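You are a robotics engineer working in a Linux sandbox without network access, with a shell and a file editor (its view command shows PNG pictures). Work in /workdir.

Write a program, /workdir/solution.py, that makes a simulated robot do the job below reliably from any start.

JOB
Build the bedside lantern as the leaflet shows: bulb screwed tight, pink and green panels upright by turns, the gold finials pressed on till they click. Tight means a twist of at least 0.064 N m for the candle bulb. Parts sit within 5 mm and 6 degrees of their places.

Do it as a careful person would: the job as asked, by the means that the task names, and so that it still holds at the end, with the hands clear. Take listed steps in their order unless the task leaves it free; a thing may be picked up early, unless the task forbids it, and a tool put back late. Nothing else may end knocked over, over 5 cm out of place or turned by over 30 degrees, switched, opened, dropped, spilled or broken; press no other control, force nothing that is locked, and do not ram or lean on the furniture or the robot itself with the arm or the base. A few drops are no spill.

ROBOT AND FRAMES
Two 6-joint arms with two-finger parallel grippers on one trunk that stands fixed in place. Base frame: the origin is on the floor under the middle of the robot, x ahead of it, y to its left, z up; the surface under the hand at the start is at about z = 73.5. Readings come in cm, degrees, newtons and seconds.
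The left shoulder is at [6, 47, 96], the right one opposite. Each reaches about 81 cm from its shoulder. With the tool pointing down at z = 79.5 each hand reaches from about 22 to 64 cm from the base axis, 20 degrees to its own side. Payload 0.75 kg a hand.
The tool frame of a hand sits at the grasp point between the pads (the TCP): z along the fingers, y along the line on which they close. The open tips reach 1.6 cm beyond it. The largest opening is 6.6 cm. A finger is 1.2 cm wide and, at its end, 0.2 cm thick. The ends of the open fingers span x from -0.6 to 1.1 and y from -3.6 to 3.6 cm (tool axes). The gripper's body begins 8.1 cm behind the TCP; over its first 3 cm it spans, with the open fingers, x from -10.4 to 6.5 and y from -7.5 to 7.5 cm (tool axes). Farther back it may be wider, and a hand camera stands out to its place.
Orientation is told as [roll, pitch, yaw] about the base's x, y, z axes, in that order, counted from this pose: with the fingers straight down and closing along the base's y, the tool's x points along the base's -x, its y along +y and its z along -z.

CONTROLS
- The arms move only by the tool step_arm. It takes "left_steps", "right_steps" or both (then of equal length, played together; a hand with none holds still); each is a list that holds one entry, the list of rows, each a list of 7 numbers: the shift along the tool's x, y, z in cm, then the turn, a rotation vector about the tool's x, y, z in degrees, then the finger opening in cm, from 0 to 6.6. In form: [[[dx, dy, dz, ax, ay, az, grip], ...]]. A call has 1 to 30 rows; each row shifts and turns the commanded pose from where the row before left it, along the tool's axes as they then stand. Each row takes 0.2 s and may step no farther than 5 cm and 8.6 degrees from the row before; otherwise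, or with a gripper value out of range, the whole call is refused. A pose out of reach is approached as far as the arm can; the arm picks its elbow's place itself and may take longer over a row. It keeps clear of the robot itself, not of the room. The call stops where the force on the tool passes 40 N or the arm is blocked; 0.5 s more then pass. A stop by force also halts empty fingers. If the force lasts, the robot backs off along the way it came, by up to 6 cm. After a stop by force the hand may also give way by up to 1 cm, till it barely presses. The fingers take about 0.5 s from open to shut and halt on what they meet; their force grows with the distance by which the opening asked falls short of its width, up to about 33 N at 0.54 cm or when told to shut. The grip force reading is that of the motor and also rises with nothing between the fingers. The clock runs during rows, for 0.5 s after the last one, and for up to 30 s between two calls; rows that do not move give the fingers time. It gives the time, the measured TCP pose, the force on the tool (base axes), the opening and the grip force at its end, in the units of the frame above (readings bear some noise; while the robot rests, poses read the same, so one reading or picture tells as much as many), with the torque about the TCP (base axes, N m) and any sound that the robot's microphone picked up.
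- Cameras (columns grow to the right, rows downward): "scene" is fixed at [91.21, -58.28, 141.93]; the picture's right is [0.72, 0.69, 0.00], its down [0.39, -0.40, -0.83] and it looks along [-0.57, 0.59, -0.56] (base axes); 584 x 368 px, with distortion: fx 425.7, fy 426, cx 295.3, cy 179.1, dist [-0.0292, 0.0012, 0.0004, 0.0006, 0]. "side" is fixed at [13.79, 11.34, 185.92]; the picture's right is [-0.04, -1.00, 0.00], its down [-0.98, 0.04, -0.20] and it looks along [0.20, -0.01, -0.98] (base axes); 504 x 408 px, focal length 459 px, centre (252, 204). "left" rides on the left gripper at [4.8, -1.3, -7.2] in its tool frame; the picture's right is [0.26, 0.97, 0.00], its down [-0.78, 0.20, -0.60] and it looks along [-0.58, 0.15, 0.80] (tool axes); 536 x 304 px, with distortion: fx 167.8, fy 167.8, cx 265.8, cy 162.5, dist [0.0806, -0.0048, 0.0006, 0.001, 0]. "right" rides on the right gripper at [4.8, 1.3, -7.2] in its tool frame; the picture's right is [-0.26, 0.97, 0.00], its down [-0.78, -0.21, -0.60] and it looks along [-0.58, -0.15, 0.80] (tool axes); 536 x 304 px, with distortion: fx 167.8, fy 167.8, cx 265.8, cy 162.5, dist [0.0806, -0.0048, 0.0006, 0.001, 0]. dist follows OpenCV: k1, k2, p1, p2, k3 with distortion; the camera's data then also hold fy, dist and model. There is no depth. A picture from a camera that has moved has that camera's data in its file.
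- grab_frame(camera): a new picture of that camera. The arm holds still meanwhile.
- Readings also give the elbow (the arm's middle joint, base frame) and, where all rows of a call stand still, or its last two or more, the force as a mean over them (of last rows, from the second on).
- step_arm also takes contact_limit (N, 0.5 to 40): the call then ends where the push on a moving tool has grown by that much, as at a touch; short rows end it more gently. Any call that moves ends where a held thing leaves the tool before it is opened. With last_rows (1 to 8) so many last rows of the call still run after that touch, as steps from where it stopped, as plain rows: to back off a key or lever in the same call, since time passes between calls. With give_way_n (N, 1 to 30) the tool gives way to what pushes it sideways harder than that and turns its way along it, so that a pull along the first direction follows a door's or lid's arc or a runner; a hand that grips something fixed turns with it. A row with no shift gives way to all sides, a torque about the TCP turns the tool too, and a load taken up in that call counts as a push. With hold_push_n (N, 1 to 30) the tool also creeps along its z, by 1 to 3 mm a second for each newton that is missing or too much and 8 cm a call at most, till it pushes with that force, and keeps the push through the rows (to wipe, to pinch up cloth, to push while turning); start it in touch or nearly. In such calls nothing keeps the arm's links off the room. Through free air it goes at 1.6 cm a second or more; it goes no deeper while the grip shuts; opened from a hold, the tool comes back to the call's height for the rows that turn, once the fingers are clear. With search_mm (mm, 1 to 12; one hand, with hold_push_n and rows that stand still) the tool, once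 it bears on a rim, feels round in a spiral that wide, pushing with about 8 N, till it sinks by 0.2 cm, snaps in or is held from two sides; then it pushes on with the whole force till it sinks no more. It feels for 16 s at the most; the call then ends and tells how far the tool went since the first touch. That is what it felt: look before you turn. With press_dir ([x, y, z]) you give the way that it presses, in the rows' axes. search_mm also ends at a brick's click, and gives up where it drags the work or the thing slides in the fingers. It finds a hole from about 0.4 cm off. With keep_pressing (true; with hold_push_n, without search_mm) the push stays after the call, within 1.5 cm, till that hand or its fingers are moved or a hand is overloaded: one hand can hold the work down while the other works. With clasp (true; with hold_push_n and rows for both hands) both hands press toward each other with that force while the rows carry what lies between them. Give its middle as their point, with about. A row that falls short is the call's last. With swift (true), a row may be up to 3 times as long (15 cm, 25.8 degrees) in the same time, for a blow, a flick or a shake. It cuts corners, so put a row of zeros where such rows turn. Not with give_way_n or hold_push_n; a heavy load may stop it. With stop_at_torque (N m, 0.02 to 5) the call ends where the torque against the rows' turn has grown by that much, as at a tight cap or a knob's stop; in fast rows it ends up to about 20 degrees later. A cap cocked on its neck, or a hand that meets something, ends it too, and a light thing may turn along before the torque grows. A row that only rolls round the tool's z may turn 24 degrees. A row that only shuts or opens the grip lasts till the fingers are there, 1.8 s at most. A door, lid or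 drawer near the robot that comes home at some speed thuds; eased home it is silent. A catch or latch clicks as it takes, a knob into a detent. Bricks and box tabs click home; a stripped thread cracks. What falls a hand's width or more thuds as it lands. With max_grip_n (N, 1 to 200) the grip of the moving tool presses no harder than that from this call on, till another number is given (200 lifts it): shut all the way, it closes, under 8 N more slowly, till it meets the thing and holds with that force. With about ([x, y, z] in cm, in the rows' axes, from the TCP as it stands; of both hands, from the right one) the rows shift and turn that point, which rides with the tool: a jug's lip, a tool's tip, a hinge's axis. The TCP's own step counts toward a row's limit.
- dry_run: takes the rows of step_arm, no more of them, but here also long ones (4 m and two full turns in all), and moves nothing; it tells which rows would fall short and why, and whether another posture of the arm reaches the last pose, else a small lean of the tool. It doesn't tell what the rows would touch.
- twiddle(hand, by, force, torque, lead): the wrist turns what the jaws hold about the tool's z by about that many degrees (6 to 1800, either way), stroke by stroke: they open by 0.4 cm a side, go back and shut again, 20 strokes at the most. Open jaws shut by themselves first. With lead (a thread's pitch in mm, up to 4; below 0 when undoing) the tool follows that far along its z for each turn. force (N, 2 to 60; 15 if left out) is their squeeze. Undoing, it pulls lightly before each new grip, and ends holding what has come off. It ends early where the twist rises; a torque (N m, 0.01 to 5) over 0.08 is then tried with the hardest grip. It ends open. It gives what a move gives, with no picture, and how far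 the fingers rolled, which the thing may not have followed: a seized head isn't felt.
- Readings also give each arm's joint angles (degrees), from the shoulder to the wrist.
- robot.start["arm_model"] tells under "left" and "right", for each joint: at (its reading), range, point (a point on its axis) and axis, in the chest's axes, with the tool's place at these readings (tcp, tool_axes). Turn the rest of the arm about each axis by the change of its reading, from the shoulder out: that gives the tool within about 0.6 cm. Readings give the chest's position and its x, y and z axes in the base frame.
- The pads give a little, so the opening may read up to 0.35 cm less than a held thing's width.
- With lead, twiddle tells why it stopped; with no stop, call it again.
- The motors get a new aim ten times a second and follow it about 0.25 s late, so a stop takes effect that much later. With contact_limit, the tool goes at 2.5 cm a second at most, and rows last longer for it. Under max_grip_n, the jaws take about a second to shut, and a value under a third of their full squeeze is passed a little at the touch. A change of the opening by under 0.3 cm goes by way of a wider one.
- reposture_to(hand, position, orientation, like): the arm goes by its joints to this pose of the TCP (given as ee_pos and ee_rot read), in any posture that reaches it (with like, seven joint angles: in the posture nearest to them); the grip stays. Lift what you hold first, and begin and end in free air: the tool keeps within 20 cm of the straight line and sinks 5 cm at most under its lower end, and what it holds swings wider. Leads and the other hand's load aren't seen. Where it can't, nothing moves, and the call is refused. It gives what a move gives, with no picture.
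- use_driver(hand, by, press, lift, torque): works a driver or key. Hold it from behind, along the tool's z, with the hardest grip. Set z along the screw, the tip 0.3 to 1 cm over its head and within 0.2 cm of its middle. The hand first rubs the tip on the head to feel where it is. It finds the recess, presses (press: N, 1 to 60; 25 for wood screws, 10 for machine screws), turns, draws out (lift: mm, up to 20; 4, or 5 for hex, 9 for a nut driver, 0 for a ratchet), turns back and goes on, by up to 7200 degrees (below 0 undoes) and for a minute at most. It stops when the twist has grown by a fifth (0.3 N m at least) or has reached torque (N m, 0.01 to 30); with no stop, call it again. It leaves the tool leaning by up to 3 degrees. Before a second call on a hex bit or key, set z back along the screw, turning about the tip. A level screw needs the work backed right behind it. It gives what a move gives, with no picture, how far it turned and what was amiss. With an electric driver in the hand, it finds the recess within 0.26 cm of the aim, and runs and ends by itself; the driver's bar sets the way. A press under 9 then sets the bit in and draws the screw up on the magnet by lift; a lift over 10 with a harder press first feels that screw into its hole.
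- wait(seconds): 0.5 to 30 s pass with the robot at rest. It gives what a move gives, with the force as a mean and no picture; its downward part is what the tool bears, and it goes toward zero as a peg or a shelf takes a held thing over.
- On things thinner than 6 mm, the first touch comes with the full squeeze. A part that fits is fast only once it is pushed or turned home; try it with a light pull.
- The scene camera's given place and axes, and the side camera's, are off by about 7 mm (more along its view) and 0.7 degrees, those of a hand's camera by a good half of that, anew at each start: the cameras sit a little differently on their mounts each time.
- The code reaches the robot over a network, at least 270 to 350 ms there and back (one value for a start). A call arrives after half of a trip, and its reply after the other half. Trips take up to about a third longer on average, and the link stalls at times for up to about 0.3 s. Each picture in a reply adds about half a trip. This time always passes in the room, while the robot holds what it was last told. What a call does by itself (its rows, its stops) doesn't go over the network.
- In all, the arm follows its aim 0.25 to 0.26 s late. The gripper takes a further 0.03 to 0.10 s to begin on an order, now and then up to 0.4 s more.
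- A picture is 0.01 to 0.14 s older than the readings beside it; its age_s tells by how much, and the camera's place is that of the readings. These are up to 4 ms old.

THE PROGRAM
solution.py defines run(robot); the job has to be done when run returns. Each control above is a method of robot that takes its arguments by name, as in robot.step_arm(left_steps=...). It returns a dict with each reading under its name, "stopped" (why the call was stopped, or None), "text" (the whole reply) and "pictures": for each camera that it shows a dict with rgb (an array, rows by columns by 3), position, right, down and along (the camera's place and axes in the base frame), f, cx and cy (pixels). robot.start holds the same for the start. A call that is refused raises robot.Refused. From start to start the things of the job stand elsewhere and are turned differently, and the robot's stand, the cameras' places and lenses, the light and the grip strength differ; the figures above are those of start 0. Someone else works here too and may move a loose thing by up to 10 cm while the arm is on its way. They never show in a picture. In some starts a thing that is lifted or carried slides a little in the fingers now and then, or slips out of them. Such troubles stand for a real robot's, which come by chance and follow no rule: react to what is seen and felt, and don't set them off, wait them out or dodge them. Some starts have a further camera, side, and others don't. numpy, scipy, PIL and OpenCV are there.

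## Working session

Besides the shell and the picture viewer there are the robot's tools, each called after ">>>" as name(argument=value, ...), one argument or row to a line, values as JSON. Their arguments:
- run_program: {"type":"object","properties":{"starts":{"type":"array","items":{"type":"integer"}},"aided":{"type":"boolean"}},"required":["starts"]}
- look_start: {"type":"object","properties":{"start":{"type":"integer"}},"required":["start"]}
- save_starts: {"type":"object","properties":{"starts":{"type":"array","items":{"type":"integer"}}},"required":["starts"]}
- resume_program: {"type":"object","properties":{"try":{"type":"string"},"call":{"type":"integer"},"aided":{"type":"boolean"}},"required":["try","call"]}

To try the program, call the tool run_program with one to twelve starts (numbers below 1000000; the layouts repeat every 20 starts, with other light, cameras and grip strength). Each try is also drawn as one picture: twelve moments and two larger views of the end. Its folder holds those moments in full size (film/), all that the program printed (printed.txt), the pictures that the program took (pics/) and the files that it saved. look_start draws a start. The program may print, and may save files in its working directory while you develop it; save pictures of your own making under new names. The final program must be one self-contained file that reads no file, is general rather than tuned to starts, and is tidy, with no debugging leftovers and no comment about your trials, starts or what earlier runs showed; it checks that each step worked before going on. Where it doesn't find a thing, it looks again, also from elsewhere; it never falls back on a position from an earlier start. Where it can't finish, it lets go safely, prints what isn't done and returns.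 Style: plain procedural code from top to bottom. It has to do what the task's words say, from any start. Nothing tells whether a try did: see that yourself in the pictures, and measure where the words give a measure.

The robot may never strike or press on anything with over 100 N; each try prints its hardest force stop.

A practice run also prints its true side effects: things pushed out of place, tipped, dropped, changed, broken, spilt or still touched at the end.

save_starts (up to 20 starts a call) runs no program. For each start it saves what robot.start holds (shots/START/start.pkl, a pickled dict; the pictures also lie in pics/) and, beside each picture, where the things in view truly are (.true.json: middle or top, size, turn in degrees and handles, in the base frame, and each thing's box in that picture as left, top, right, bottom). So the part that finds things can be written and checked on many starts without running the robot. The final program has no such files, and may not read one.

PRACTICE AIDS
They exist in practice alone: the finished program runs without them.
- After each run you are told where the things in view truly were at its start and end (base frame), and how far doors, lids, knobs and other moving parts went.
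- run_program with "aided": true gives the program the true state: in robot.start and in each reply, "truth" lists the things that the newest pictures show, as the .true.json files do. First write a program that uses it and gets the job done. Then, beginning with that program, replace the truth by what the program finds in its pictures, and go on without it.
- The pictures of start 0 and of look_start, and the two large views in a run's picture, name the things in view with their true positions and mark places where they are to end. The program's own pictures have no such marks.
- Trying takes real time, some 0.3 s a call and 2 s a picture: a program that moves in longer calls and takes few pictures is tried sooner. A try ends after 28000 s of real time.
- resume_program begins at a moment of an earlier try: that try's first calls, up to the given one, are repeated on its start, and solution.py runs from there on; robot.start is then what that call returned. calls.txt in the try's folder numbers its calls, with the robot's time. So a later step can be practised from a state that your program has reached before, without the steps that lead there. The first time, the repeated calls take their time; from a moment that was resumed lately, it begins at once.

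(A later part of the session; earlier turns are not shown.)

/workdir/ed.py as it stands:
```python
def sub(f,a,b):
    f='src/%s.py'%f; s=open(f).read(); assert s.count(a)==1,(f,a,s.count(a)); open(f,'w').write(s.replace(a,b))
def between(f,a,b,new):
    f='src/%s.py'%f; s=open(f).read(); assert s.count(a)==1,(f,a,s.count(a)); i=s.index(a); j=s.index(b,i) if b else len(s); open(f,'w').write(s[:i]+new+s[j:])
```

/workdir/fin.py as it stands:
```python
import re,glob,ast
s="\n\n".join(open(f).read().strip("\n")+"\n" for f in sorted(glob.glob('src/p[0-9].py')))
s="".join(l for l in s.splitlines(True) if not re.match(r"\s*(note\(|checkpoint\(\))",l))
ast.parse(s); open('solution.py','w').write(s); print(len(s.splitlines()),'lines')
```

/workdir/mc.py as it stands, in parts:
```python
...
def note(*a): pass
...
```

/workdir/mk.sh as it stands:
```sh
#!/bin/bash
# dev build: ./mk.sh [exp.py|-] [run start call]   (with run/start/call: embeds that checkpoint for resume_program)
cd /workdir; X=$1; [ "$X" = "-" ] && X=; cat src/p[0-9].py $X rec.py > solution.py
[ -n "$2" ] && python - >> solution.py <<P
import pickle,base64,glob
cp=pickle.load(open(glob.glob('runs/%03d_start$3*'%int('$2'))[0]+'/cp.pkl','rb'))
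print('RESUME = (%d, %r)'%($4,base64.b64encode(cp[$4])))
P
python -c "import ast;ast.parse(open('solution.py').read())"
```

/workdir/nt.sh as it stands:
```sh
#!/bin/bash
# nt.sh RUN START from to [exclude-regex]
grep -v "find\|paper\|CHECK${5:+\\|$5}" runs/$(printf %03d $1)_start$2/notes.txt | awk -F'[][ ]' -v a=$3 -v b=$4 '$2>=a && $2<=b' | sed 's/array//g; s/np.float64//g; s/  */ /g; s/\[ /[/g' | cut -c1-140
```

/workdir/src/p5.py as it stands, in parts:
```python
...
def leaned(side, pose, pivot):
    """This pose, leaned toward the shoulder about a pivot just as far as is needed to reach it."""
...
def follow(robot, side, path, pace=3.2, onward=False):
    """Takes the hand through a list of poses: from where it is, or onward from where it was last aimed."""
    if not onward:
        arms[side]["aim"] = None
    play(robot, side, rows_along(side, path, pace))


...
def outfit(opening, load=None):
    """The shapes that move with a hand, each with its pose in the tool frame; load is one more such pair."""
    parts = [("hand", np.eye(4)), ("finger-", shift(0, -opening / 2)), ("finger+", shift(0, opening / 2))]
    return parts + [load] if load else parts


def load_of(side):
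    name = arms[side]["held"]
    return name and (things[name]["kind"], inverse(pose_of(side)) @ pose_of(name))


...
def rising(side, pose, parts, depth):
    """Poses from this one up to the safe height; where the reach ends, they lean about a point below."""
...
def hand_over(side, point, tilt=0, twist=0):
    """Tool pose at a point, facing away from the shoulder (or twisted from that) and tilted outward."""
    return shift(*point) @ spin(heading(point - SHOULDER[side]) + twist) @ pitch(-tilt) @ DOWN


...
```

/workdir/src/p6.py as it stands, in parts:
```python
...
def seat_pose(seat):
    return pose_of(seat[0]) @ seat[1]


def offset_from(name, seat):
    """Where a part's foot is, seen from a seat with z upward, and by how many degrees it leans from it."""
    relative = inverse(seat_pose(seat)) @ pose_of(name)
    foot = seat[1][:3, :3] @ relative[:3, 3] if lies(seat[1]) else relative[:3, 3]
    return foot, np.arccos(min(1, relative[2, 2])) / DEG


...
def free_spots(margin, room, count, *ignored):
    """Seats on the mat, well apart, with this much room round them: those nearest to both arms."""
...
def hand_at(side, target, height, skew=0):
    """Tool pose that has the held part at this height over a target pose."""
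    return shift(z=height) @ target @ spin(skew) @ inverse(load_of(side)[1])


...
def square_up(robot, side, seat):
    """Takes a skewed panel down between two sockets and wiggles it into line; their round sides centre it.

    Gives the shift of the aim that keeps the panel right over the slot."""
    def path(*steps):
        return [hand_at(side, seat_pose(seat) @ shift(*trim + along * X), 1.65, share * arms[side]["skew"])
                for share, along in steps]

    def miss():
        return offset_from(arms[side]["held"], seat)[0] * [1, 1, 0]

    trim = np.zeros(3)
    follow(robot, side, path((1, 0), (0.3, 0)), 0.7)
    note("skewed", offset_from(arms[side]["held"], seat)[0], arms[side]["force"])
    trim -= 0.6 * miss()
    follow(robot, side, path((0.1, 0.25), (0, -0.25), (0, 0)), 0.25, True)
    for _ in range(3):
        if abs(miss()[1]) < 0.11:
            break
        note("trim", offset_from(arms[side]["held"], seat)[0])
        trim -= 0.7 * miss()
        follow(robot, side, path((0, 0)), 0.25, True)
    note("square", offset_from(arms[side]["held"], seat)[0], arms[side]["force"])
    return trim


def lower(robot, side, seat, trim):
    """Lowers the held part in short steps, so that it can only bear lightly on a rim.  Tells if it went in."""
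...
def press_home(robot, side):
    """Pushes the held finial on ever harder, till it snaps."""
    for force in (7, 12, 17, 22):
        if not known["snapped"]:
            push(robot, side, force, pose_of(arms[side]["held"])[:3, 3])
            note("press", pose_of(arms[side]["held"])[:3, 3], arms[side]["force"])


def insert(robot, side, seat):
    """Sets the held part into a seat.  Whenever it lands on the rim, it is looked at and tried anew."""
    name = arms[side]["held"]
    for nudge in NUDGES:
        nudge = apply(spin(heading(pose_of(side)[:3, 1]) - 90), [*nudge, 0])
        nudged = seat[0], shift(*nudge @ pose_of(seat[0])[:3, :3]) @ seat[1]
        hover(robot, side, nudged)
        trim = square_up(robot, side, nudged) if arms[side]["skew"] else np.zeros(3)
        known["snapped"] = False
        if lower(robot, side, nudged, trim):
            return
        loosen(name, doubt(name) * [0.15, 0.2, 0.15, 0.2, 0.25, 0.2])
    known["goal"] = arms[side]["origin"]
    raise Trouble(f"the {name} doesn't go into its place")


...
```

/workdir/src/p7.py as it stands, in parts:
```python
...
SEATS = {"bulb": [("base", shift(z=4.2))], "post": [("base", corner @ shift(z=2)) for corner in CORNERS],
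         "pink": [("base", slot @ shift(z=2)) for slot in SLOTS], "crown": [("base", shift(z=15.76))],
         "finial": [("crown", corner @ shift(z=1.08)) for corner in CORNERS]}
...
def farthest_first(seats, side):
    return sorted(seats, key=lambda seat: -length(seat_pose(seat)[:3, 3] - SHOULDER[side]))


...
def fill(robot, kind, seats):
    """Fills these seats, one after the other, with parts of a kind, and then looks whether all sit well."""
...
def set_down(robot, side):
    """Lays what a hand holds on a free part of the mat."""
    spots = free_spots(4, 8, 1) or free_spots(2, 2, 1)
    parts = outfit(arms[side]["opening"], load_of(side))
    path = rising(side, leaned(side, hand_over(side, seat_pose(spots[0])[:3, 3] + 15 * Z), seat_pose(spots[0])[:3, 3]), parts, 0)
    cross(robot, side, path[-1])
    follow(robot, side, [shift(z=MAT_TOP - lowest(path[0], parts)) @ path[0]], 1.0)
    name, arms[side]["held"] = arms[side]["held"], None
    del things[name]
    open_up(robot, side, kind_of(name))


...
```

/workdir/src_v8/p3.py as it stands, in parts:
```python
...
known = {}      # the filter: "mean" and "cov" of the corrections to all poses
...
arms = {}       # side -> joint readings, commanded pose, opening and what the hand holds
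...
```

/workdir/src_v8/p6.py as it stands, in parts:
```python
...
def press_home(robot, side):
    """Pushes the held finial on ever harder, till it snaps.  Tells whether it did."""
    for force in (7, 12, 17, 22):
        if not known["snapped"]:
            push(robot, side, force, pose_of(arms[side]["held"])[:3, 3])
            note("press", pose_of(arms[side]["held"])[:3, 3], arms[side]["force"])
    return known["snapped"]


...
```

```bash
cd /workdir && cat > e1.py <<'E'
from ed import *
sub('p6','''    """Sets the held part into a seat.  Whenever it lands on the rim, it is looked at and tried anew."""
    name = arms[side]["held"]
''','''    """Sets the held part into a seat.  Whenever it lands on the rim, it is looked at and tried anew.

    A finial that twice goes onto its pin without snapping stays there, to be pressed with a better grip."""
    name, entries = arms[side]["held"], 0
''')
sub('p6','''        if lower(robot, side, nudged, trim):
            return
''','''        if lower(robot, side, nudged, trim):
            entries += 1
            if seat[0] != "crown" or press_home(robot, side) or entries == 2:
                return
''')
sub('p6','''    """Pushes the held finial on ever harder, till it snaps."""''','''    """Pushes the held finial on ever harder, till it snaps.  Tells whether it did."""''')
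sub('p6','''arms[side]["force"])


def insert''','''arms[side]["force"])
    return known["snapped"]


def insert''')
sub('p6','''    insert(robot, side, seat)
    if seat[0] == "crown":
        press_home(robot, side)
    let_go''','''    insert(robot, side, seat)
    let_go''')
sub('p7','''    spots = free_spots(4, 8, 1) or free_spots(2, 2, 1)
    parts = outfit(arms[side]["opening"], load_of(side))
    path = rising(side, leaned(side, hand_over(side, seat_pose(spots[0])[:3, 3] + 15 * Z), seat_pose(spots[0])[:3, 3]), parts, 0)
''','''    spot = seat_pose((free_spots(4, 8, 1) or free_spots(2, 0, 1))[0])[:3, 3]
    parts = outfit(arms[side]["opening"], load_of(side))
    path = rising(side, leaned(side, hand_over(side, spot + 15 * Z), spot), parts, 0)
''')
E
python e1.py; grep -n CHECKPOINT runs/020_start143/notes.txt | tail -12; sed -n '/^\[6[3-5][0-9] /p' runs/020_start143/notes.txt | cut -c1-150 | tail -22
```

```text
491:[553 1004s] CHECKPOINT
517:[592 1071s] CHECKPOINT
540:[631 1138s] CHECKPOINT
636:[735 1314s] CHECKPOINT
647:[749 1338s] CHECKPOINT
673:[774 1380s] CHECKPOINT
699:[799 1425s] CHECKPOINT
724:[822 1467s] CHECKPOINT
750:[848 1522s] CHECKPOINT
773:[871 1561s] CHECKPOINT
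795:[894 1618s] CHECKPOINT
803:[907 1646s] CHECKPOINT
[631 1138s] plan 1.24 right finial 2  40.00
[634 1148s] inspect finial 2 11/1.00
[634 1148s] at finial 2 [ 14.29   0.15 -17.17]
[636 1151s] inspect finial 2 22/1.00
[636 1151s] at finial 2 [ 1.9   0.06 -2.39]
[638 1154s] inspect finial 2 24/1.00
[638 1154s] at finial 2 [-0.13  0.01  0.12]
[639 1156s] opening 1.71
[641 1158s] inspect finial 2 19/0.84
[641 1158s] held [-0.06 -0.02 -0.   -0.    0.08 -0.02]
[645 1171s] inspect finial 2 17/0.38 crown 43/0.72
[645 1171s] again finial 2 0.38 0.53 [ 0.02 -0.01 -0.43 -0.01  0.63 -0.02] 0
[649 1185s] inspect finial 2 18/0.84 crown 61/0.72
[651 1188s] inspect finial 2 18/0.89 crown 60/0.75
[651 1188s] hover [0.05 0.09 1.87] 0.97 [-0.04 -0.04 -0.46 -0.01  2.63 -0.05]
[652 1191s] lower 0.80 [-0.13  0.08  0.98] [-4.8 -5.7  0.3]
[653 1192s] lower 0.20 [-0.04 -0.08  0.29] [-1.2 -0.6  3. ]
[654 1194s] lower -0.29 [-0.15 -0.04  0.26] [-0.4 -0.2  5.9]
[655 1195s] press [43.97  4.06 91.42] [ 2.5  3.  12.5]
[656 1196s] press [43.79  3.76 91.42] [-0.1 -0.6 19.3]
[657 1197s] press [43.63  3.48 91.45] [ 2.1  3.1 23.6]
[658 1198s] press [43.47  3.16 91.49] [ 5.   9.  28.8]
```

```bash
cd /workdir && cat > x2.py <<'E'


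def experiment(robot):
    fill(robot, "finial", farthest_first(SEATS["finial"], "right")[:1])
E
./mk.sh x2.py 20 143 631 && cp -r src src_v9
```

```text
(no output)
```

>>> resume_program(
  try="020_start143",
  call=631,
)

```text
start 143: the program ran to its end; ended at 1207 s after 35 calls; force stops 0; side effects: none; picture: runs/021_start143/film.png
truly, at the start (base frame, cm): lantern base middle [37.5, 0.0, 77.1], turned -90.0 degrees; lantern post middle [45.5, 15.0, 82.4], turned -90.0 degrees; plum blossom panel middle [45.0, 27.2, 81.2], turned -90.0 degrees; lantern post middle [42.5, 20.0, 82.4], turned -90.0 degrees; bamboo panel middle [37.0, 27.2, 81.2], turned -90.0 degrees; lantern post middle [38.7, 15.0, 82.4], turned -90.0 degrees; plum blossom panel middle [29.0, 27.2, 81.2], turned -90.0 degrees; lantern post middle [35.7, 20.0, 82.4], turned -90.0 degrees; bamboo panel middle [45.0, 35.7, 81.2], turned -90.0 degrees; lantern post middle [31.9, 15.0, 82.4], turned -90.0 degrees; plum blossom panel middle [37.0, 35.7, 81.2], turned -90.0 degrees; lantern post middle [28.9, 20.0, 82.4], turned -90.0 degrees; bamboo panel middle [29.0, 35.7, 81.2], turned -90.0 degrees; lantern crown middle [36.5, -22.5, 76.4], turned -90.0 degrees; gold finial middle [29.5, -35.5, 75.6], turned -90.0 degrees; gold finial middle [35.0, -35.5, 75.6], turned -90.0 degrees
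truly, at the end (base frame, cm): lantern base middle [37.6, 0.1, 77.1], turned -90.0 degrees; lantern post middle [44.6, -3.8, 84.4], turned -79.0 degrees; plum blossom panel middle [30.7, 0.1, 83.2], turned -90.0 degrees; lantern post middle [44.5, 4.1, 84.4], turned -103.0 degrees; bamboo panel middle [44.2, 0.1, 83.2], turned -90.0 degrees; lantern post middle [30.7, -3.9, 84.4], turned -122.0 degrees; plum blossom panel middle [41.1, -5.9, 83.2], turned -150.0 degrees; lantern post middle [37.6, 8.1, 84.4], turned -102.0 degrees; bamboo panel middle [34.2, -5.9, 83.2], turned -30.0 degrees; lantern post middle [37.6, -7.9, 84.4], turned -80.0 degrees; plum blossom panel middle [41.0, 6.2, 83.2], turned -30.0 degrees; lantern post middle [30.7, 4.1, 84.4], turned -99.0 degrees; bamboo panel middle [34.1, 6.1, 83.2], turned 30.0 degrees; lantern crown middle [37.6, 0.1, 92.2], turned -30.0 degrees; gold finial middle [29.5, -35.5, 75.6], turned -90.0 degrees; gold finial middle [35.0, -35.5, 75.6], turned -90.0 degrees
```

```bash
cd /workdir && ./nt.sh 21 143 631 700
```

```text
[631 0s] plan 1.24 right finial 2 40.00
[634 1146s] inspect finial 2 11/1.00
[634 1146s] at finial 2 [14.33 0.18 -17.2 ]
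[636 1150s] inspect finial 2 22/0.96
[636 1150s] at finial 2 [1.92 0.07 -2.39]
[638 1152s] inspect finial 2 24/0.96
[638 1152s] at finial 2 [-0.2 0.1 -0.02]
[639 1154s] opening 1.72
[641 1156s] inspect finial 2 19/0.99
[641 1156s] held [0.02 -0.01 0.04 -0.01 0.07 -0.02]
[645 1169s] inspect finial 2 20/0.75 crown 47/0.74
[645 1169s] again finial 2 0.60 0.65 [0.02 -0. -0.01 0.01 0.78 0. ] 0
[647 1171s] inspect finial 2 20/0.70 crown 52/0.76
[647 1171s] again finial 2 0.56 0.60 [0.04 -0. -0.06 0. -0.18 0. ] 0
[649 1174s] inspect finial 2 20/0.76 crown 47/0.57
[649 1174s] again finial 2 0.61 0.57 [0.01 -0. -0.01 0.01 0.88 0. ] 0
[649 1174s] hover [0.06 0.25 1.75] 0.13 [0.03 -0.02 0.07 -0.01 0.11 -0.03]
[650 1177s] lower 0.80 [-0.02 0.06 0.94] [0. 1.5 2.6]
[651 1179s] lower 0.20 [0.02 -0.01 0.29] [0.7 0.9 2.3]
[652 1180s] step_arm ['heard: snap']
[652 1180s] lower -0.29 [-0.04 0.01 -0.06] [1. 2.2 3.5]
[654 1182s] inspect finial 2 23/0.79 crown 70/0.59
[656 1184s] inspect finial 2 19/0.75 crown 107/0.73
[656 1184s] placed finial 2 [-0.03 0.01 -0.15] 0.70
[666 1206s] missing []
[666 1206s] sits [('finial 2', ([0.01, -0.01, -0.11]), (0.6703242177140242))]
[666 1206s] cpu 3.98
```

```bash
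cd /workdir && cat > x2.py <<'E'


_N = [0]
_lower, _ph = lower, press_home
def lower(robot, side, seat, trim):
    _N[0] += 1
    if _N[0] > 2: return _lower(robot, side, seat, trim)
    for k, h in enumerate((0.9, 0.5, 0.35)):
        follow(robot, side, [hand_at(side, seat_pose(seat), h)], 0.5, k > 0)
    note("fake lower", offset_from(arms[side]["held"], seat)[0]); return True
_M = [0]
def press_home(robot, side):
    _M[0] += 1
    return known["snapped"] if _M[0] <= 2 else _ph(robot, side)
def experiment(robot):
    fill(robot, "finial", farthest_first(SEATS["finial"], "right")[:1])
E
./mk.sh x2.py 20 143 631
```

```text
(no output)
```

>>> resume_program(
  try="020_start143",
  call=631,
)

```text
start 143: the program ran to its end; ended at 1231 s after 51 calls; force stops 0; side effects: none; picture: runs/022_start143/film.png
truly, at the start (base frame, cm): lantern base middle [37.5, 0.0, 77.1], turned -90.0 degrees; lantern post middle [45.5, 15.0, 82.4], turned -90.0 degrees; plum blossom panel middle [45.0, 27.2, 81.2], turned -90.0 degrees; lantern post middle [42.5, 20.0, 82.4], turned -90.0 degrees; bamboo panel middle [37.0, 27.2, 81.2], turned -90.0 degrees; lantern post middle [38.7, 15.0, 82.4], turned -90.0 degrees; plum blossom panel middle [29.0, 27.2, 81.2], turned -90.0 degrees; lantern post middle [35.7, 20.0, 82.4], turned -90.0 degrees; bamboo panel middle [45.0, 35.7, 81.2], turned -90.0 degrees; lantern post middle [31.9, 15.0, 82.4], turned -90.0 degrees; plum blossom panel middle [37.0, 35.7, 81.2], turned -90.0 degrees; lantern post middle [28.9, 20.0, 82.4], turned -90.0 degrees; bamboo panel middle [29.0, 35.7, 81.2], turned -90.0 degrees; lantern crown middle [36.5, -22.5, 76.4], turned -90.0 degrees; gold finial middle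 [29.5, -35.5, 75.6], turned -90.0 degrees; gold finial middle [35.0, -35.5, 75.6], turned -90.0 degrees
truly, at the end (base frame, cm): lantern base middle [37.6, 0.1, 77.1], turned -90.0 degrees; lantern post middle [44.6, -3.8, 84.4], turned -79.0 degrees; plum blossom panel middle [30.7, 0.1, 83.2], turned -90.0 degrees; lantern post middle [44.5, 4.2, 84.4], turned -104.0 degrees; bamboo panel middle [44.2, 0.1, 83.2], turned -90.0 degrees; lantern post middle [30.7, -3.9, 84.4], turned -122.0 degrees; plum blossom panel middle [41.1, -5.9, 83.2], turned -150.0 degrees; lantern post middle [37.6, 8.1, 84.4], turned -102.0 degrees; bamboo panel middle [34.2, -5.9, 83.2], turned -30.0 degrees; lantern post middle [37.7, -7.9, 84.4], turned -80.0 degrees; plum blossom panel middle [41.0, 6.2, 83.2], turned -30.0 degrees; lantern post middle [30.7, 4.1, 84.4], turned -99.0 degrees; bamboo panel middle [34.1, 6.1, 83.2], turned 30.0 degrees; lantern crown middle [37.6, 0.1, 92.2], turned -30.0 degrees; gold finial middle [29.5, -35.5, 75.6], turned -90.0 degrees; gold finial middle [35.0, -35.5, 75.6], turned -90.0 degrees
```

```bash
cd /workdir && ./nt.sh 22 143 648 700
```

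```text
[649 1175s] inspect finial 2 20/0.61 crown 45/0.57
[649 1175s] again finial 2 0.57 0.54 [-0.02 -0.01 0.02 -0. 2.58 -0.01] 0
[649 1175s] hover [0.19 0.19 1.69] 0.15 [-0.04 -0.03 0.09 -0.04 0.3 -0.08]
[652 1180s] fake lower [0.04 -0.09 0.42]
[654 1182s] inspect finial 2 21/0.71 crown 44/0.63
[654 1182s] again finial 2 0.57 0.51 [-0.01 -0. -0.01 0.01 1.61 0.01] 0
[654 1182s] hover [0.06 0.06 1.67] 0.62 [-0.05 -0.03 0.11 -0.04 0.81 -0.08]
[657 1188s] fake lower [0.02 -0.13 0.43]
[659 1189s] inspect finial 2 23/0.82 crown 71/0.56
[661 1192s] inspect finial 2 19/1.00 crown 117/0.73
[661 1192s] placed finial 2 [0.02 -0.06 -0.19] 0.59
[661 1192s] plan 1.58 right finial 2 40.00
[663 1199s] inspect finial 2 24/0.66
[663 1199s] at finial 2 [-3.68 0.17 -4.37]
[665 1201s] inspect finial 2 24/0.88
[665 1201s] at finial 2 [-1.78 0.02 -2.2 ]
[667 1204s] inspect finial 2 22/0.80
[667 1204s] at finial 2 [0.07 -0. -0.03]
[668 1206s] opening 1.73
[669 1207s] step_arm ['heard: snap']
[669 1207s] press [43.87 3.92 91.36] [0.2 1.5 10.2]
[671 1208s] inspect finial 2 22/0.90 crown 139/0.66
[673 1211s] inspect finial 2 25/0.73 crown 70/0.70
[673 1211s] placed finial 2 [-0.03 -0.02 0.04] 0.13
[682 1230s] missing []
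[682 1230s] sits [('finial 2', ([0.02, 0.02, 0.04]), (0.15014028983863564))]
[682 1230s] cpu 5.95
```

```bash
cd /workdir && ./mk.sh -; df -h . | tail -1
```

```text
/dev/vda        252G  9.9G   72G  13% /
```

>>> run_program(
  starts=[160,161,162,164,165,166,167,168,169,170,171,173],
)

```text
start 160: the program ran to its end; ended at 1211 s after 713 calls; force stops 0; side effects: none; picture: runs/023_start160/film.png
truly, at the start (base frame, cm): lantern base middle [39.0, 9.4, 77.1], turned -89.0 degrees; lantern post middle [46.7, 24.5, 82.4], turned -89.0 degrees; plum blossom panel middle [46.0, 36.7, 81.2], turned -89.0 degrees; lantern post middle [43.6, 29.4, 82.4], turned -89.0 degrees; bamboo panel middle [38.0, 36.5, 81.2], turned -89.0 degrees; lantern post middle [39.9, 24.4, 82.4], turned -89.0 degrees; plum blossom panel middle [30.0, 36.4, 81.2], turned -89.0 degrees; lantern post middle [36.8, 29.3, 82.4], turned -89.0 degrees; bamboo panel middle [45.8, 45.2, 81.2], turned -89.0 degrees; lantern post middle [33.1, 24.2, 82.4], turned -89.0 degrees; plum blossom panel middle [37.8, 45.0, 81.2], turned -89.0 degrees; lantern post middle [30.0, 29.2, 82.4], turned -89.0 degrees; bamboo panel middle [29.8, 44.9, 81.2], turned -89.0 degrees; lantern crown middle [40.0, -14.7, 76.4], turned 7.0 degrees; gold finial middle [31.7, -26.3, 75.6], turned -89.0 degrees; gold finial middle [37.2, -26.2, 75.6], turned -89.0 degrees
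truly, at the end (base frame, cm): lantern base middle [38.4, 10.1, 77.1], turned -89.0 degrees; lantern post middle [45.3, 14.2, 84.4], turned -101.0 degrees; plum blossom panel middle [41.9, 4.2, 83.2], turned -149.0 degrees; lantern post middle [31.6, 6.0, 84.4], turned -121.0 degrees; bamboo panel middle [45.3, 10.2, 83.2], turned -90.0 degrees; lantern post middle [31.4, 14.0, 84.4], turned -96.0 degrees; plum blossom panel middle [41.8, 16.1, 83.2], turned -29.0 degrees; lantern post middle [45.4, 6.2, 84.4], turned -113.0 degrees; bamboo panel middle [35.0, 4.0, 83.2], turned -29.0 degrees; lantern post middle [38.5, 2.1, 84.4], turned -93.0 degrees; plum blossom panel middle [31.5, 10.0, 83.2], turned -89.0 degrees; lantern post middle [38.3, 18.1, 84.4], turned -102.0 degrees; bamboo panel middle [34.9, 16.1, 83.2], turned 31.0 degrees; lantern crown middle [38.4, 10.1, 92.2], turned 31.0 degrees; gold finial middle [31.4, 14.0, 92.6], turned 105.0 degrees; gold finial middle [45.3, 14.2, 92.6], turned 84.0 degrees
The lantern is built.

start 161: the program ran to its end; ended at 1246 s after 733 calls; force stops 0; side effects: none; picture: runs/023_start161/film.png
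truly, at the start (base frame, cm): lantern base middle [38.7, 5.2, 77.1], turned -90.0 degrees; lantern post middle [46.7, 20.2, 82.4], turned -90.0 degrees; plum blossom panel middle [46.1, 32.4, 81.2], turned -90.0 degrees; lantern post middle [43.7, 25.2, 82.4], turned -90.0 degrees; bamboo panel middle [38.1, 32.4, 81.2], turned -90.0 degrees; lantern post middle [39.9, 20.2, 82.4], turned -90.0 degrees; plum blossom panel middle [30.1, 32.4, 81.2], turned -90.0 degrees; lantern post middle [36.9, 25.2, 82.4], turned -90.0 degrees; bamboo panel middle [46.1, 40.9, 81.2], turned -90.0 degrees; lantern post middle [33.1, 20.2, 82.4], turned -90.0 degrees; plum blossom panel middle [38.1, 40.9, 81.2], turned -90.0 degrees; lantern post middle [30.1, 25.2, 82.4], turned -90.0 degrees; bamboo panel middle [30.1, 40.9, 81.2], turned -90.0 degrees; lantern crown middle [37.8, -17.3, 76.4], turned -90.0 degrees; gold finial middle [32.8, -31.0, 75.6], turned -54.0 degrees; gold finial middle [36.4, -30.3, 75.6], turned -90.0 degrees
truly, at the end (base frame, cm): lantern base middle [38.6, 5.6, 77.1], turned -90.0 degrees; lantern post middle [31.7, 1.6, 84.4], turned -102.0 degrees; plum blossom panel middle [31.7, 5.6, 83.2], turned -90.0 degrees; lantern post middle [38.6, -2.4, 84.4], turned -119.0 degrees; bamboo panel middle [45.6, 5.5, 83.2], turned -90.0 degrees; lantern post middle [31.7, 9.6, 84.4], turned -105.0 degrees; plum blossom panel middle [42.1, -0.4, 83.2], turned -150.0 degrees; lantern post middle [45.6, 9.5, 84.4], turned -97.0 degrees; bamboo panel middle [35.2, 11.5, 83.2], turned 30.0 degrees; lantern post middle [45.6, 1.5, 84.4], turned -101.0 degrees; plum blossom panel middle [42.1, 11.6, 83.2], turned -31.0 degrees; lantern post middle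 [38.7, 13.6, 84.4], turned -90.0 degrees; bamboo panel middle [35.2, -0.4, 83.2], turned -30.0 degrees; lantern crown middle [38.7, 5.6, 92.2], turned 30.0 degrees; gold finial middle [38.6, -2.4, 92.6], turned -167.0 degrees; gold finial middle [45.6, 9.5, 92.6], turned 166.0 degrees
The lantern is built.

start 162: the program ran to its end; ended at 1401 s after 760 calls; force stops 0; side effects: none; picture: runs/023_start162/film.png
truly, at the start (base frame, cm): lantern base middle [37.5, 5.0, 77.1], turned -90.0 degrees; lantern post middle [45.5, 20.0, 82.4], turned -90.0 degrees; plum blossom panel middle [45.0, 32.2, 81.2], turned -90.0 degrees; lantern post middle [42.5, 25.0, 82.4], turned -90.0 degrees; bamboo panel middle [37.0, 32.2, 81.2], turned -90.0 degrees; lantern post middle [38.7, 20.0, 82.4], turned -90.0 degrees; plum blossom panel middle [29.0, 32.2, 81.2], turned -90.0 degrees; lantern post middle [35.7, 25.0, 82.4], turned -90.0 degrees; bamboo panel middle [45.0, 40.7, 81.2], turned -90.0 degrees; lantern post middle [31.9, 20.0, 82.4], turned -90.0 degrees; plum blossom panel middle [37.0, 40.7, 81.2], turned -90.0 degrees; lantern post middle [28.9, 25.0, 82.4], turned -90.0 degrees; bamboo panel middle [29.0, 40.7, 81.2], turned -90.0 degrees; lantern crown middle [36.5, -17.5, 76.4], turned -90.0 degrees; gold finial middle [31.2, -29.5, 75.6], turned -52.0 degrees; gold finial middle [35.0, -30.5, 75.6], turned -90.0 degrees
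truly, at the end (base frame, cm): lantern base middle [37.3, 5.3, 77.1], turned -90.0 degrees; lantern post middle [44.2, 9.3, 84.4], turned -104.0 degrees; plum blossom panel middle [30.4, 5.2, 83.2], turned -90.0 degrees; lantern post middle [37.3, -2.7, 84.4], turned -112.0 degrees; bamboo panel middle [44.3, 5.3, 83.2], turned -90.0 degrees; lantern post middle [30.4, 9.3, 84.4], turned -101.0 degrees; plum blossom panel middle [40.8, -0.7, 83.2], turned -150.0 degrees; lantern post middle [30.4, 1.3, 84.4], turned -113.0 degrees; bamboo panel middle [34.0, -0.4, 83.2], turned -30.0 degrees; lantern post middle [44.2, 1.3, 84.4], turned -102.0 degrees; plum blossom panel middle [40.8, 11.3, 83.2], turned -30.0 degrees; lantern post middle [37.3, 13.3, 84.4], turned -101.0 degrees; bamboo panel middle [33.8, 11.3, 83.2], turned 30.0 degrees; lantern crown middle [37.3, 5.3, 92.2], turned 30.0 degrees; gold finial middle [37.3, 13.3, 92.6], turned 151.0 degrees; gold finial middle [44.2, 9.3, 92.6], turned 98.0 degrees
The lantern is built.

start 164: the program ran to its end; ended at 1386 s after 785 calls; force stops 0; side effects: none; picture: runs/023_start164/film.png
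truly, at the start (base frame, cm): lantern base middle [37.5, 0.0, 77.1], turned -90.0 degrees; lantern post middle [45.5, 15.0, 82.4], turned -90.0 degrees; plum blossom panel middle [45.0, 27.2, 81.2], turned -90.0 degrees; lantern post middle [42.5, 20.0, 82.4], turned -90.0 degrees; bamboo panel middle [37.0, 27.2, 81.2], turned -90.0 degrees; lantern post middle [38.7, 15.0, 82.4], turned -90.0 degrees; plum blossom panel middle [29.0, 27.2, 81.2], turned -90.0 degrees; lantern post middle [35.7, 20.0, 82.4], turned -90.0 degrees; bamboo panel middle [45.0, 35.7, 81.2], turned -90.0 degrees; lantern post middle [31.9, 15.0, 82.4], turned -90.0 degrees; plum blossom panel middle [37.0, 35.7, 81.2], turned -90.0 degrees; lantern post middle [28.9, 20.0, 82.4], turned -90.0 degrees; bamboo panel middle [29.0, 35.7, 81.2], turned -90.0 degrees; lantern crown middle [36.5, -22.5, 76.4], turned -90.0 degrees; gold finial middle [29.5, -35.5, 75.6], turned -90.0 degrees; gold finial middle [35.0, -35.5, 75.6], turned -90.0 degrees
truly, at the end (base frame, cm): lantern base middle [37.5, -0.1, 77.1], turned -90.0 degrees; lantern post middle [44.4, -4.1, 84.4], turned -103.0 degrees; plum blossom panel middle [30.6, -0.1, 83.2], turned -90.0 degrees; lantern post middle [37.5, 7.9, 84.4], turned -109.0 degrees; bamboo panel middle [44.4, -0.1, 83.2], turned -90.0 degrees; lantern post middle [30.6, 3.9, 84.4], turned -99.0 degrees; plum blossom panel middle [40.9, -6.1, 83.2], turned -150.0 degrees; lantern post middle [30.6, -4.1, 84.4], turned -123.0 degrees; bamboo panel middle [34.2, -5.9, 83.2], turned -30.0 degrees; lantern post middle [37.5, -8.1, 84.4], turned -100.0 degrees; plum blossom panel middle [41.0, 5.9, 83.2], turned -30.0 degrees; lantern post middle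 [44.5, 3.9, 84.4], turned -81.0 degrees; bamboo panel middle [34.0, 5.9, 83.2], turned 30.0 degrees; lantern crown middle [37.5, -0.1, 92.2], turned -30.0 degrees; gold finial middle [30.6, -4.1, 92.6], turned -77.0 degrees; gold finial middle [30.6, 3.9, 92.6], turned 172.0 degrees
The lantern is built.

start 165: the program ran to its end; ended at 1289 s after 731 calls; force stops 0; side effects: none; picture: runs/023_start165/film.png
truly, at the start (base frame, cm): lantern base middle [37.5, 0.0, 77.1], turned -90.0 degrees; lantern post middle [45.5, 15.0, 82.4], turned -90.0 degrees; plum blossom panel middle [45.0, 27.2, 81.2], turned -90.0 degrees; lantern post middle [42.5, 20.0, 82.4], turned -90.0 degrees; bamboo panel middle [37.0, 27.2, 81.2], turned -90.0 degrees; lantern post middle [38.7, 15.0, 82.4], turned -90.0 degrees; plum blossom panel middle [29.0, 27.2, 81.2], turned -90.0 degrees; lantern post middle [35.7, 20.0, 82.4], turned -90.0 degrees; bamboo panel middle [45.0, 35.7, 81.2], turned -90.0 degrees; lantern post middle [31.9, 15.0, 82.4], turned -90.0 degrees; plum blossom panel middle [37.0, 35.7, 81.2], turned -90.0 degrees; lantern post middle [28.9, 20.0, 82.4], turned -90.0 degrees; bamboo panel middle [29.0, 35.7, 81.2], turned -90.0 degrees; lantern crown middle [44.1, -22.7, 76.4], turned -91.0 degrees; gold finial middle [29.5, -35.5, 75.6], turned -90.0 degrees; gold finial middle [42.6, -34.5, 75.6], turned -172.0 degrees
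truly, at the end (base frame, cm): lantern base middle [37.4, -0.2, 77.1], turned -91.0 degrees; lantern post middle [44.2, -4.3, 84.4], turned -80.0 degrees; plum blossom panel middle [30.5, -0.1, 83.2], turned -91.0 degrees; lantern post middle [37.5, 7.8, 84.4], turned -110.0 degrees; bamboo panel middle [33.8, -6.2, 83.2], turned -31.0 degrees; lantern post middle [30.5, 3.9, 84.4], turned -90.0 degrees; plum blossom panel middle [40.8, -6.2, 83.2], turned -151.0 degrees; lantern post middle [44.4, 3.7, 84.4], turned -106.0 degrees; bamboo panel middle [44.0, -0.3, 83.2], turned -91.0 degrees; lantern post middle [37.2, -8.2, 84.4], turned -85.0 degrees; plum blossom panel middle [40.9, 5.7, 83.2], turned -31.0 degrees; lantern post middle [30.4, -4.0, 84.4], turned -110.0 degrees; bamboo panel middle [33.9, 5.8, 83.2], turned 29.0 degrees; lantern crown middle [37.4, -0.2, 92.2], turned -91.0 degrees; gold finial middle [44.4, 3.7, 92.6], turned 86.0 degrees; gold finial middle [37.2, -8.2, 92.6], turned 179.0 degrees
The lantern is built.

start 166: the program ran to its end; ended at 1348 s after 748 calls; force stops 0; side effects: none; picture: runs/023_start166/film.png
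truly, at the start (base frame, cm): lantern base middle [39.2, 0.8, 77.1], turned -90.0 degrees; lantern post middle [47.3, 15.8, 82.4], turned -90.0 degrees; plum blossom panel middle [46.8, 28.0, 81.2], turned -90.0 degrees; lantern post middle [44.3, 20.8, 82.4], turned -90.0 degrees; bamboo panel middle [38.8, 28.0, 81.2], turned -90.0 degrees; lantern post middle [40.5, 15.8, 82.4], turned -90.0 degrees; plum blossom panel middle [30.8, 28.0, 81.2], turned -90.0 degrees; lantern post middle [37.5, 20.8, 82.4], turned -90.0 degrees; bamboo panel middle [46.8, 36.5, 81.2], turned -90.0 degrees; lantern post middle [33.7, 15.8, 82.4], turned -90.0 degrees; plum blossom panel middle [38.8, 36.5, 81.2], turned -90.0 degrees; lantern post middle [30.7, 20.8, 82.4], turned -90.0 degrees; bamboo panel middle [30.8, 36.5, 81.2], turned -90.0 degrees; lantern crown middle [38.1, -21.7, 76.4], turned -90.0 degrees; gold finial middle [31.8, -37.4, 75.6], turned 21.0 degrees; gold finial middle [40.2, -35.6, 75.6], turned 149.0 degrees
truly, at the end (base frame, cm): lantern base middle [39.1, 1.1, 77.1], turned -91.0 degrees; lantern post middle [46.0, -3.0, 84.4], turned -103.0 degrees; plum blossom panel middle [32.2, 1.2, 83.2], turned -91.0 degrees; lantern post middle [32.1, -2.9, 84.4], turned -102.0 degrees; bamboo panel middle [46.0, 0.9, 83.2], turned -91.0 degrees; lantern post middle [46.1, 5.0, 84.4], turned -102.0 degrees; plum blossom panel middle [42.5, -4.9, 83.2], turned -151.0 degrees; lantern post middle [39.2, 9.1, 84.4], turned -100.0 degrees; bamboo panel middle [35.6, -4.9, 83.2], turned -31.0 degrees; lantern post middle [38.9, -6.9, 84.4], turned -103.0 degrees; plum blossom panel middle [42.6, 7.0, 83.2], turned -31.0 degrees; lantern post middle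 [32.2, 5.2, 84.4], turned -101.0 degrees; bamboo panel middle [35.8, 7.1, 83.2], turned 29.0 degrees; lantern crown middle [39.1, 1.1, 92.2], turned -31.0 degrees; gold finial middle [38.9, -6.9, 92.6], turned 6.0 degrees; gold finial middle [39.2, 9.1, 92.6], turned 32.0 degrees
The lantern is built.

start 167: the program ran to its end; ended at 1319 s after 736 calls; force stops 0; side effects: none; picture: runs/023_start167/film.png
truly, at the start (base frame, cm): lantern base middle [37.9, -0.7, 77.1], turned -91.0 degrees; lantern post middle [46.0, 14.2, 82.4], turned -91.0 degrees; plum blossom panel middle [45.7, 26.4, 81.2], turned -91.0 degrees; lantern post middle [43.1, 19.2, 82.4], turned -91.0 degrees; bamboo panel middle [37.7, 26.5, 81.2], turned -91.0 degrees; lantern post middle [39.2, 14.3, 82.4], turned -91.0 degrees; plum blossom panel middle [29.7, 26.6, 81.2], turned -91.0 degrees; lantern post middle [36.3, 19.3, 82.4], turned -91.0 degrees; bamboo panel middle [45.7, 34.9, 81.2], turned -91.0 degrees; lantern post middle [32.4, 14.3, 82.4], turned -91.0 degrees; plum blossom panel middle [37.7, 35.0, 81.2], turned -91.0 degrees; lantern post middle [29.5, 19.4, 82.4], turned -91.0 degrees; bamboo panel middle [29.7, 35.1, 81.2], turned -91.0 degrees; lantern crown middle [36.6, -23.2, 76.4], turned -91.0 degrees; gold finial middle [29.5, -36.1, 75.6], turned -91.0 degrees; gold finial middle [35.0, -36.2, 75.6], turned -91.0 degrees
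truly, at the end (base frame, cm): lantern base middle [37.7, -0.7, 77.1], turned -90.0 degrees; lantern post middle [44.6, -4.7, 84.4], turned -108.0 degrees; plum blossom panel middle [30.8, -0.8, 83.2], turned -90.0 degrees; lantern post middle [30.8, -4.8, 84.4], turned -126.0 degrees; bamboo panel middle [34.2, -6.8, 83.2], turned -30.0 degrees; lantern post middle [30.8, 3.2, 84.4], turned -97.0 degrees; plum blossom panel middle [41.2, -6.7, 83.2], turned -150.0 degrees; lantern post middle [44.6, 3.3, 84.4], turned -99.0 degrees; bamboo panel middle [44.9, -0.7, 83.2], turned -90.0 degrees; lantern post middle [37.7, -8.8, 84.4], turned -103.0 degrees; plum blossom panel middle [41.1, 5.3, 83.2], turned -30.0 degrees; lantern post middle [37.7, 7.3, 84.4], turned -90.0 degrees; bamboo panel middle [34.2, 5.2, 83.2], turned 30.0 degrees; lantern crown middle [37.7, -0.7, 92.2], turned -30.0 degrees; gold finial middle [30.8, 3.2, 92.6], turned 74.0 degrees; gold finial middle [44.6, 3.3, 92.6], turned 102.0 degrees
The lantern is built.

start 168: the program ran to its end; ended at 1412 s after 795 calls; force stops 0; side effects: none; picture: runs/023_start168/film.png
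truly, at the start (base frame, cm): lantern base middle [48.9, -4.9, 77.1], turned -4.0 degrees; lantern post middle [52.0, 10.6, 82.4], turned -90.0 degrees; plum blossom panel middle [51.5, 22.8, 81.2], turned -90.0 degrees; lantern post middle [49.0, 15.6, 82.4], turned -90.0 degrees; bamboo panel middle [43.5, 22.8, 81.2], turned -90.0 degrees; lantern post middle [45.2, 10.6, 82.4], turned -90.0 degrees; plum blossom panel middle [35.5, 22.8, 81.2], turned -90.0 degrees; lantern post middle [42.2, 15.6, 82.4], turned -90.0 degrees; bamboo panel middle [51.5, 31.3, 81.2], turned -90.0 degrees; lantern post middle [38.4, 10.6, 82.4], turned -90.0 degrees; plum blossom panel middle [43.5, 31.3, 81.2], turned -90.0 degrees; lantern post middle [35.4, 15.6, 82.4], turned -90.0 degrees; bamboo panel middle [35.5, 31.3, 81.2], turned -90.0 degrees; lantern crown middle [42.9, -26.9, 76.4], turned -90.0 degrees; gold finial middle [35.9, -39.9, 75.6], turned -90.0 degrees; gold finial middle [45.1, -42.3, 75.6], turned 148.0 degrees
truly, at the end (base frame, cm): lantern base middle [45.3, -3.0, 77.1], turned -3.0 degrees; lantern post middle [49.6, 3.8, 84.4], turned -88.0 degrees; plum blossom panel middle [38.9, -6.4, 83.2], turned -63.0 degrees; lantern post middle [41.7, 4.1, 84.4], turned -101.0 degrees; bamboo panel middle [45.0, -9.9, 83.2], turned 177.0 degrees; lantern post middle [41.1, -9.7, 84.4], turned -102.0 degrees; plum blossom panel middle [51.1, -6.7, 83.2], turned -123.0 degrees; lantern post middle [37.4, -2.6, 84.4], turned -114.0 degrees; bamboo panel middle [51.5, 0.3, 83.2], turned -63.0 degrees; lantern post middle [49.0, -10.1, 84.4], turned -114.0 degrees; plum blossom panel middle [45.6, 4.0, 83.2], turned -3.0 degrees; lantern post middle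 [53.3, -3.3, 84.4], turned -151.0 degrees; bamboo panel middle [39.4, 0.7, 83.2], turned 57.0 degrees; lantern crown middle [45.3, -3.0, 92.2], turned -63.0 degrees; gold finial middle [49.6, 3.8, 92.6], turned 75.0 degrees; gold finial middle [49.0, -10.1, 92.6], turned -60.0 degrees
Trouble: the base isn't where it was.
The lantern is built.

start 169: the program ran to its end; ended at 1398 s after 757 calls; force stops 0; side effects: none; picture: runs/023_start169/film.png
truly, at the start (base frame, cm): lantern base middle [33.0, -3.8, 77.1], turned -92.0 degrees; lantern post middle [41.5, 10.9, 82.4], turned -92.0 degrees; plum blossom panel middle [41.5, 23.1, 81.2], turned -92.0 degrees; lantern post middle [38.7, 16.0, 82.4], turned -92.0 degrees; bamboo panel middle [33.5, 23.4, 81.2], turned -92.0 degrees; lantern post middle [34.7, 11.1, 82.4], turned -92.0 degrees; plum blossom panel middle [25.5, 23.7, 81.2], turned -92.0 degrees; lantern post middle [31.9, 16.2, 82.4], turned -92.0 degrees; bamboo panel middle [41.8, 31.6, 81.2], turned -92.0 degrees; lantern post middle [27.9, 11.4, 82.4], turned -92.0 degrees; plum blossom panel middle [33.8, 31.9, 81.2], turned -92.0 degrees; lantern post middle [25.1, 16.5, 82.4], turned -92.0 degrees; bamboo panel middle [25.8, 32.2, 81.2], turned -92.0 degrees; lantern crown middle [31.1, -26.3, 76.4], turned -92.0 degrees; gold finial middle [26.2, -39.9, 75.6], turned 113.0 degrees; gold finial middle [30.2, -40.9, 75.6], turned 176.0 degrees
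truly, at the end (base frame, cm): lantern base middle [32.7, -4.2, 77.1], turned -92.0 degrees; lantern post middle [32.3, -12.2, 84.4], turned -101.0 degrees; plum blossom panel middle [36.4, 1.7, 83.2], turned -32.0 degrees; lantern post middle [39.8, -0.5, 84.4], turned -102.0 degrees; bamboo panel middle [39.6, -4.5, 83.2], turned -92.0 degrees; lantern post middle [33.0, 3.8, 84.4], turned -88.0 degrees; plum blossom panel middle [35.8, -10.0, 83.2], turned -152.0 degrees; lantern post middle [25.6, -7.9, 84.4], turned -109.0 degrees; bamboo panel middle [29.1, -9.8, 83.2], turned -32.0 degrees; lantern post middle [39.5, -8.5, 84.4], turned -105.0 degrees; plum blossom panel middle [25.8, -3.9, 83.2], turned -93.0 degrees; lantern post middle [25.9, 0.1, 84.4], turned -102.0 degrees; bamboo panel middle [29.4, 1.9, 83.2], turned 28.0 degrees; lantern crown middle [32.7, -4.2, 92.2], turned -92.0 degrees; gold finial middle [33.0, 3.8, 92.6], turned -46.0 degrees; gold finial middle [26.0, 0.1, 92.6], turned -102.0 degrees
Trouble: the pink 3 isn't where it was.
Trouble: the finial 3 isn't where it was.
The lantern is built.

start 170: the program ran to its end; ended at 1251 s after 717 calls; force stops 0; side effects: none; picture: runs/023_start170/film.png
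truly, at the start (base frame, cm): lantern base middle [37.5, 10.0, 77.1], turned -90.0 degrees; lantern post middle [45.5, 25.0, 82.4], turned -90.0 degrees; plum blossom panel middle [45.0, 37.2, 81.2], turned -90.0 degrees; lantern post middle [42.5, 30.0, 82.4], turned -90.0 degrees; bamboo panel middle [37.0, 37.2, 81.2], turned -90.0 degrees; lantern post middle [38.7, 25.0, 82.4], turned -90.0 degrees; plum blossom panel middle [29.0, 37.2, 81.2], turned -90.0 degrees; lantern post middle [35.7, 30.0, 82.4], turned -90.0 degrees; bamboo panel middle [45.0, 45.7, 81.2], turned -90.0 degrees; lantern post middle [31.9, 25.0, 82.4], turned -90.0 degrees; plum blossom panel middle [37.0, 45.7, 81.2], turned -90.0 degrees; lantern post middle [28.9, 30.0, 82.4], turned -90.0 degrees; bamboo panel middle [29.0, 45.7, 81.2], turned -90.0 degrees; lantern crown middle [36.5, -12.5, 76.4], turned -90.0 degrees; gold finial middle [29.5, -25.5, 75.6], turned -90.0 degrees; gold finial middle [38.9, -27.1, 75.6], turned -40.0 degrees
truly, at the end (base frame, cm): lantern base middle [37.3, 10.3, 77.1], turned -90.0 degrees; lantern post middle [30.4, 6.3, 84.4], turned -125.0 degrees; plum blossom panel middle [40.8, 16.2, 83.2], turned -30.0 degrees; lantern post middle [37.4, 2.3, 84.4], turned -121.0 degrees; bamboo panel middle [44.2, 10.3, 83.2], turned -90.0 degrees; lantern post middle [37.2, 18.3, 84.4], turned -107.0 degrees; plum blossom panel middle [40.7, 4.2, 83.2], turned -150.0 degrees; lantern post middle [44.2, 6.3, 84.4], turned -112.0 degrees; bamboo panel middle [34.0, 4.5, 83.2], turned -30.0 degrees; lantern post middle [44.2, 14.3, 84.4], turned -99.0 degrees; plum blossom panel middle [30.4, 10.2, 83.2], turned -90.0 degrees; lantern post middle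 [30.3, 14.2, 84.4], turned -98.0 degrees; bamboo panel middle [33.8, 16.3, 83.2], turned 30.0 degrees; lantern crown middle [37.3, 10.3, 92.2], turned -90.0 degrees; gold finial middle [44.2, 14.3, 92.6], turned 152.0 degrees; gold finial middle [37.2, 18.3, 92.6], turned 133.0 degrees
Trouble: the finial 1 isn't where it was.
The lantern is built.

start 171: the program ran to its end; ended at 1290 s after 747 calls; force stops 0; side effects: none; picture: runs/023_start171/film.png
truly, at the start (base frame, cm): lantern base middle [32.5, 0.0, 77.1], turned -90.0 degrees; lantern post middle [40.5, 15.0, 82.4], turned -90.0 degrees; plum blossom panel middle [40.0, 27.2, 81.2], turned -90.0 degrees; lantern post middle [37.5, 20.0, 82.4], turned -90.0 degrees; bamboo panel middle [32.0, 27.2, 81.2], turned -90.0 degrees; lantern post middle [33.7, 15.0, 82.4], turned -90.0 degrees; plum blossom panel middle [24.0, 27.2, 81.2], turned -90.0 degrees; lantern post middle [30.7, 20.0, 82.4], turned -90.0 degrees; bamboo panel middle [40.0, 35.7, 81.2], turned -90.0 degrees; lantern post middle [26.9, 15.0, 82.4], turned -90.0 degrees; plum blossom panel middle [32.0, 35.7, 81.2], turned -90.0 degrees; lantern post middle [23.9, 20.0, 82.4], turned -90.0 degrees; bamboo panel middle [24.0, 35.7, 81.2], turned -90.0 degrees; lantern crown middle [31.5, -22.5, 76.4], turned -90.0 degrees; gold finial middle [24.5, -35.5, 75.6], turned -90.0 degrees; gold finial middle [27.9, -37.7, 75.6], turned -68.0 degrees
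truly, at the end (base frame, cm): lantern base middle [32.4, -0.1, 77.1], turned -90.0 degrees; lantern post middle [25.4, 3.8, 84.4], turned -119.0 degrees; plum blossom panel middle [36.0, -6.1, 83.2], turned -150.0 degrees; lantern post middle [39.4, -4.1, 84.4], turned -102.0 degrees; bamboo panel middle [28.9, -6.1, 83.2], turned -30.0 degrees; lantern post middle [39.3, 3.9, 84.4], turned -87.0 degrees; plum blossom panel middle [25.5, -0.2, 83.2], turned -90.0 degrees; lantern post middle [25.5, -4.2, 84.4], turned -107.0 degrees; bamboo panel middle [39.3, -0.1, 83.2], turned -90.0 degrees; lantern post middle [32.5, -8.2, 84.4], turned -100.0 degrees; plum blossom panel middle [35.6, 5.6, 83.2], turned -30.0 degrees; lantern post middle [32.4, 7.9, 84.4], turned -76.0 degrees; bamboo panel middle [28.9, 5.8, 83.2], turned -150.0 degrees; lantern crown middle [32.4, -0.1, 92.2], turned -30.0 degrees; gold finial middle [39.4, -4.1, 92.6], turned 25.0 degrees; gold finial middle [32.4, 7.9, 92.6], turned -177.0 degrees
The lantern is built.

start 173: the program ran to its end; ended at 1179 s after 676 calls; force stops 0; side effects: none; picture: runs/023_start173/film.png
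truly, at the start (base frame, cm): lantern base middle [28.8, 3.0, 77.1], turned -91.0 degrees; lantern post middle [37.0, 17.9, 82.4], turned -91.0 degrees; plum blossom panel middle [36.7, 30.1, 81.2], turned -91.0 degrees; lantern post middle [34.1, 23.0, 82.4], turned -91.0 degrees; bamboo panel middle [28.7, 30.2, 81.2], turned -91.0 degrees; lantern post middle [30.2, 18.0, 82.4], turned -91.0 degrees; plum blossom panel middle [20.7, 30.4, 81.2], turned -91.0 degrees; lantern post middle [27.3, 23.1, 82.4], turned -91.0 degrees; bamboo panel middle [36.8, 38.6, 81.2], turned -91.0 degrees; lantern post middle [23.4, 18.1, 82.4], turned -91.0 degrees; plum blossom panel middle [28.8, 38.7, 81.2], turned -91.0 degrees; lantern post middle [20.5, 23.2, 82.4], turned -91.0 degrees; bamboo panel middle [20.8, 38.8, 81.2], turned -91.0 degrees; lantern crown middle [27.5, -19.4, 76.4], turned -91.0 degrees; gold finial middle [20.4, -32.4, 75.6], turned -91.0 degrees; gold finial middle [27.6, -35.3, 75.6], turned 51.0 degrees
truly, at the end (base frame, cm): lantern base middle [28.5, 3.6, 77.1], turned -91.0 degrees; lantern post middle [35.5, 7.5, 84.4], turned -102.0 degrees; plum blossom panel middle [31.8, -2.5, 83.2], turned -151.0 degrees; lantern post middle [28.4, -4.4, 84.4], turned -118.0 degrees; bamboo panel middle [24.9, -2.3, 83.2], turned -31.0 degrees; lantern post middle [21.6, 7.7, 84.4], turned -103.0 degrees; plum blossom panel middle [21.5, 3.7, 83.2], turned -91.0 degrees; lantern post middle [21.5, -0.3, 84.4], turned -119.0 degrees; bamboo panel middle [25.1, 9.7, 83.2], turned -151.0 degrees; lantern post middle [35.3, -0.5, 84.4], turned -81.0 degrees; plum blossom panel middle [32.1, 9.5, 83.2], turned -31.0 degrees; lantern post middle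 [28.6, 11.6, 84.4], turned -77.0 degrees; bamboo panel middle [35.4, 3.5, 83.2], turned -91.0 degrees; lantern crown middle [28.5, 3.6, 92.2], turned -31.0 degrees; gold finial middle [21.4, -0.3, 92.6], turned -133.0 degrees; gold finial middle [35.5, 7.5, 92.6], turned -131.0 degrees
The lantern is built.
```

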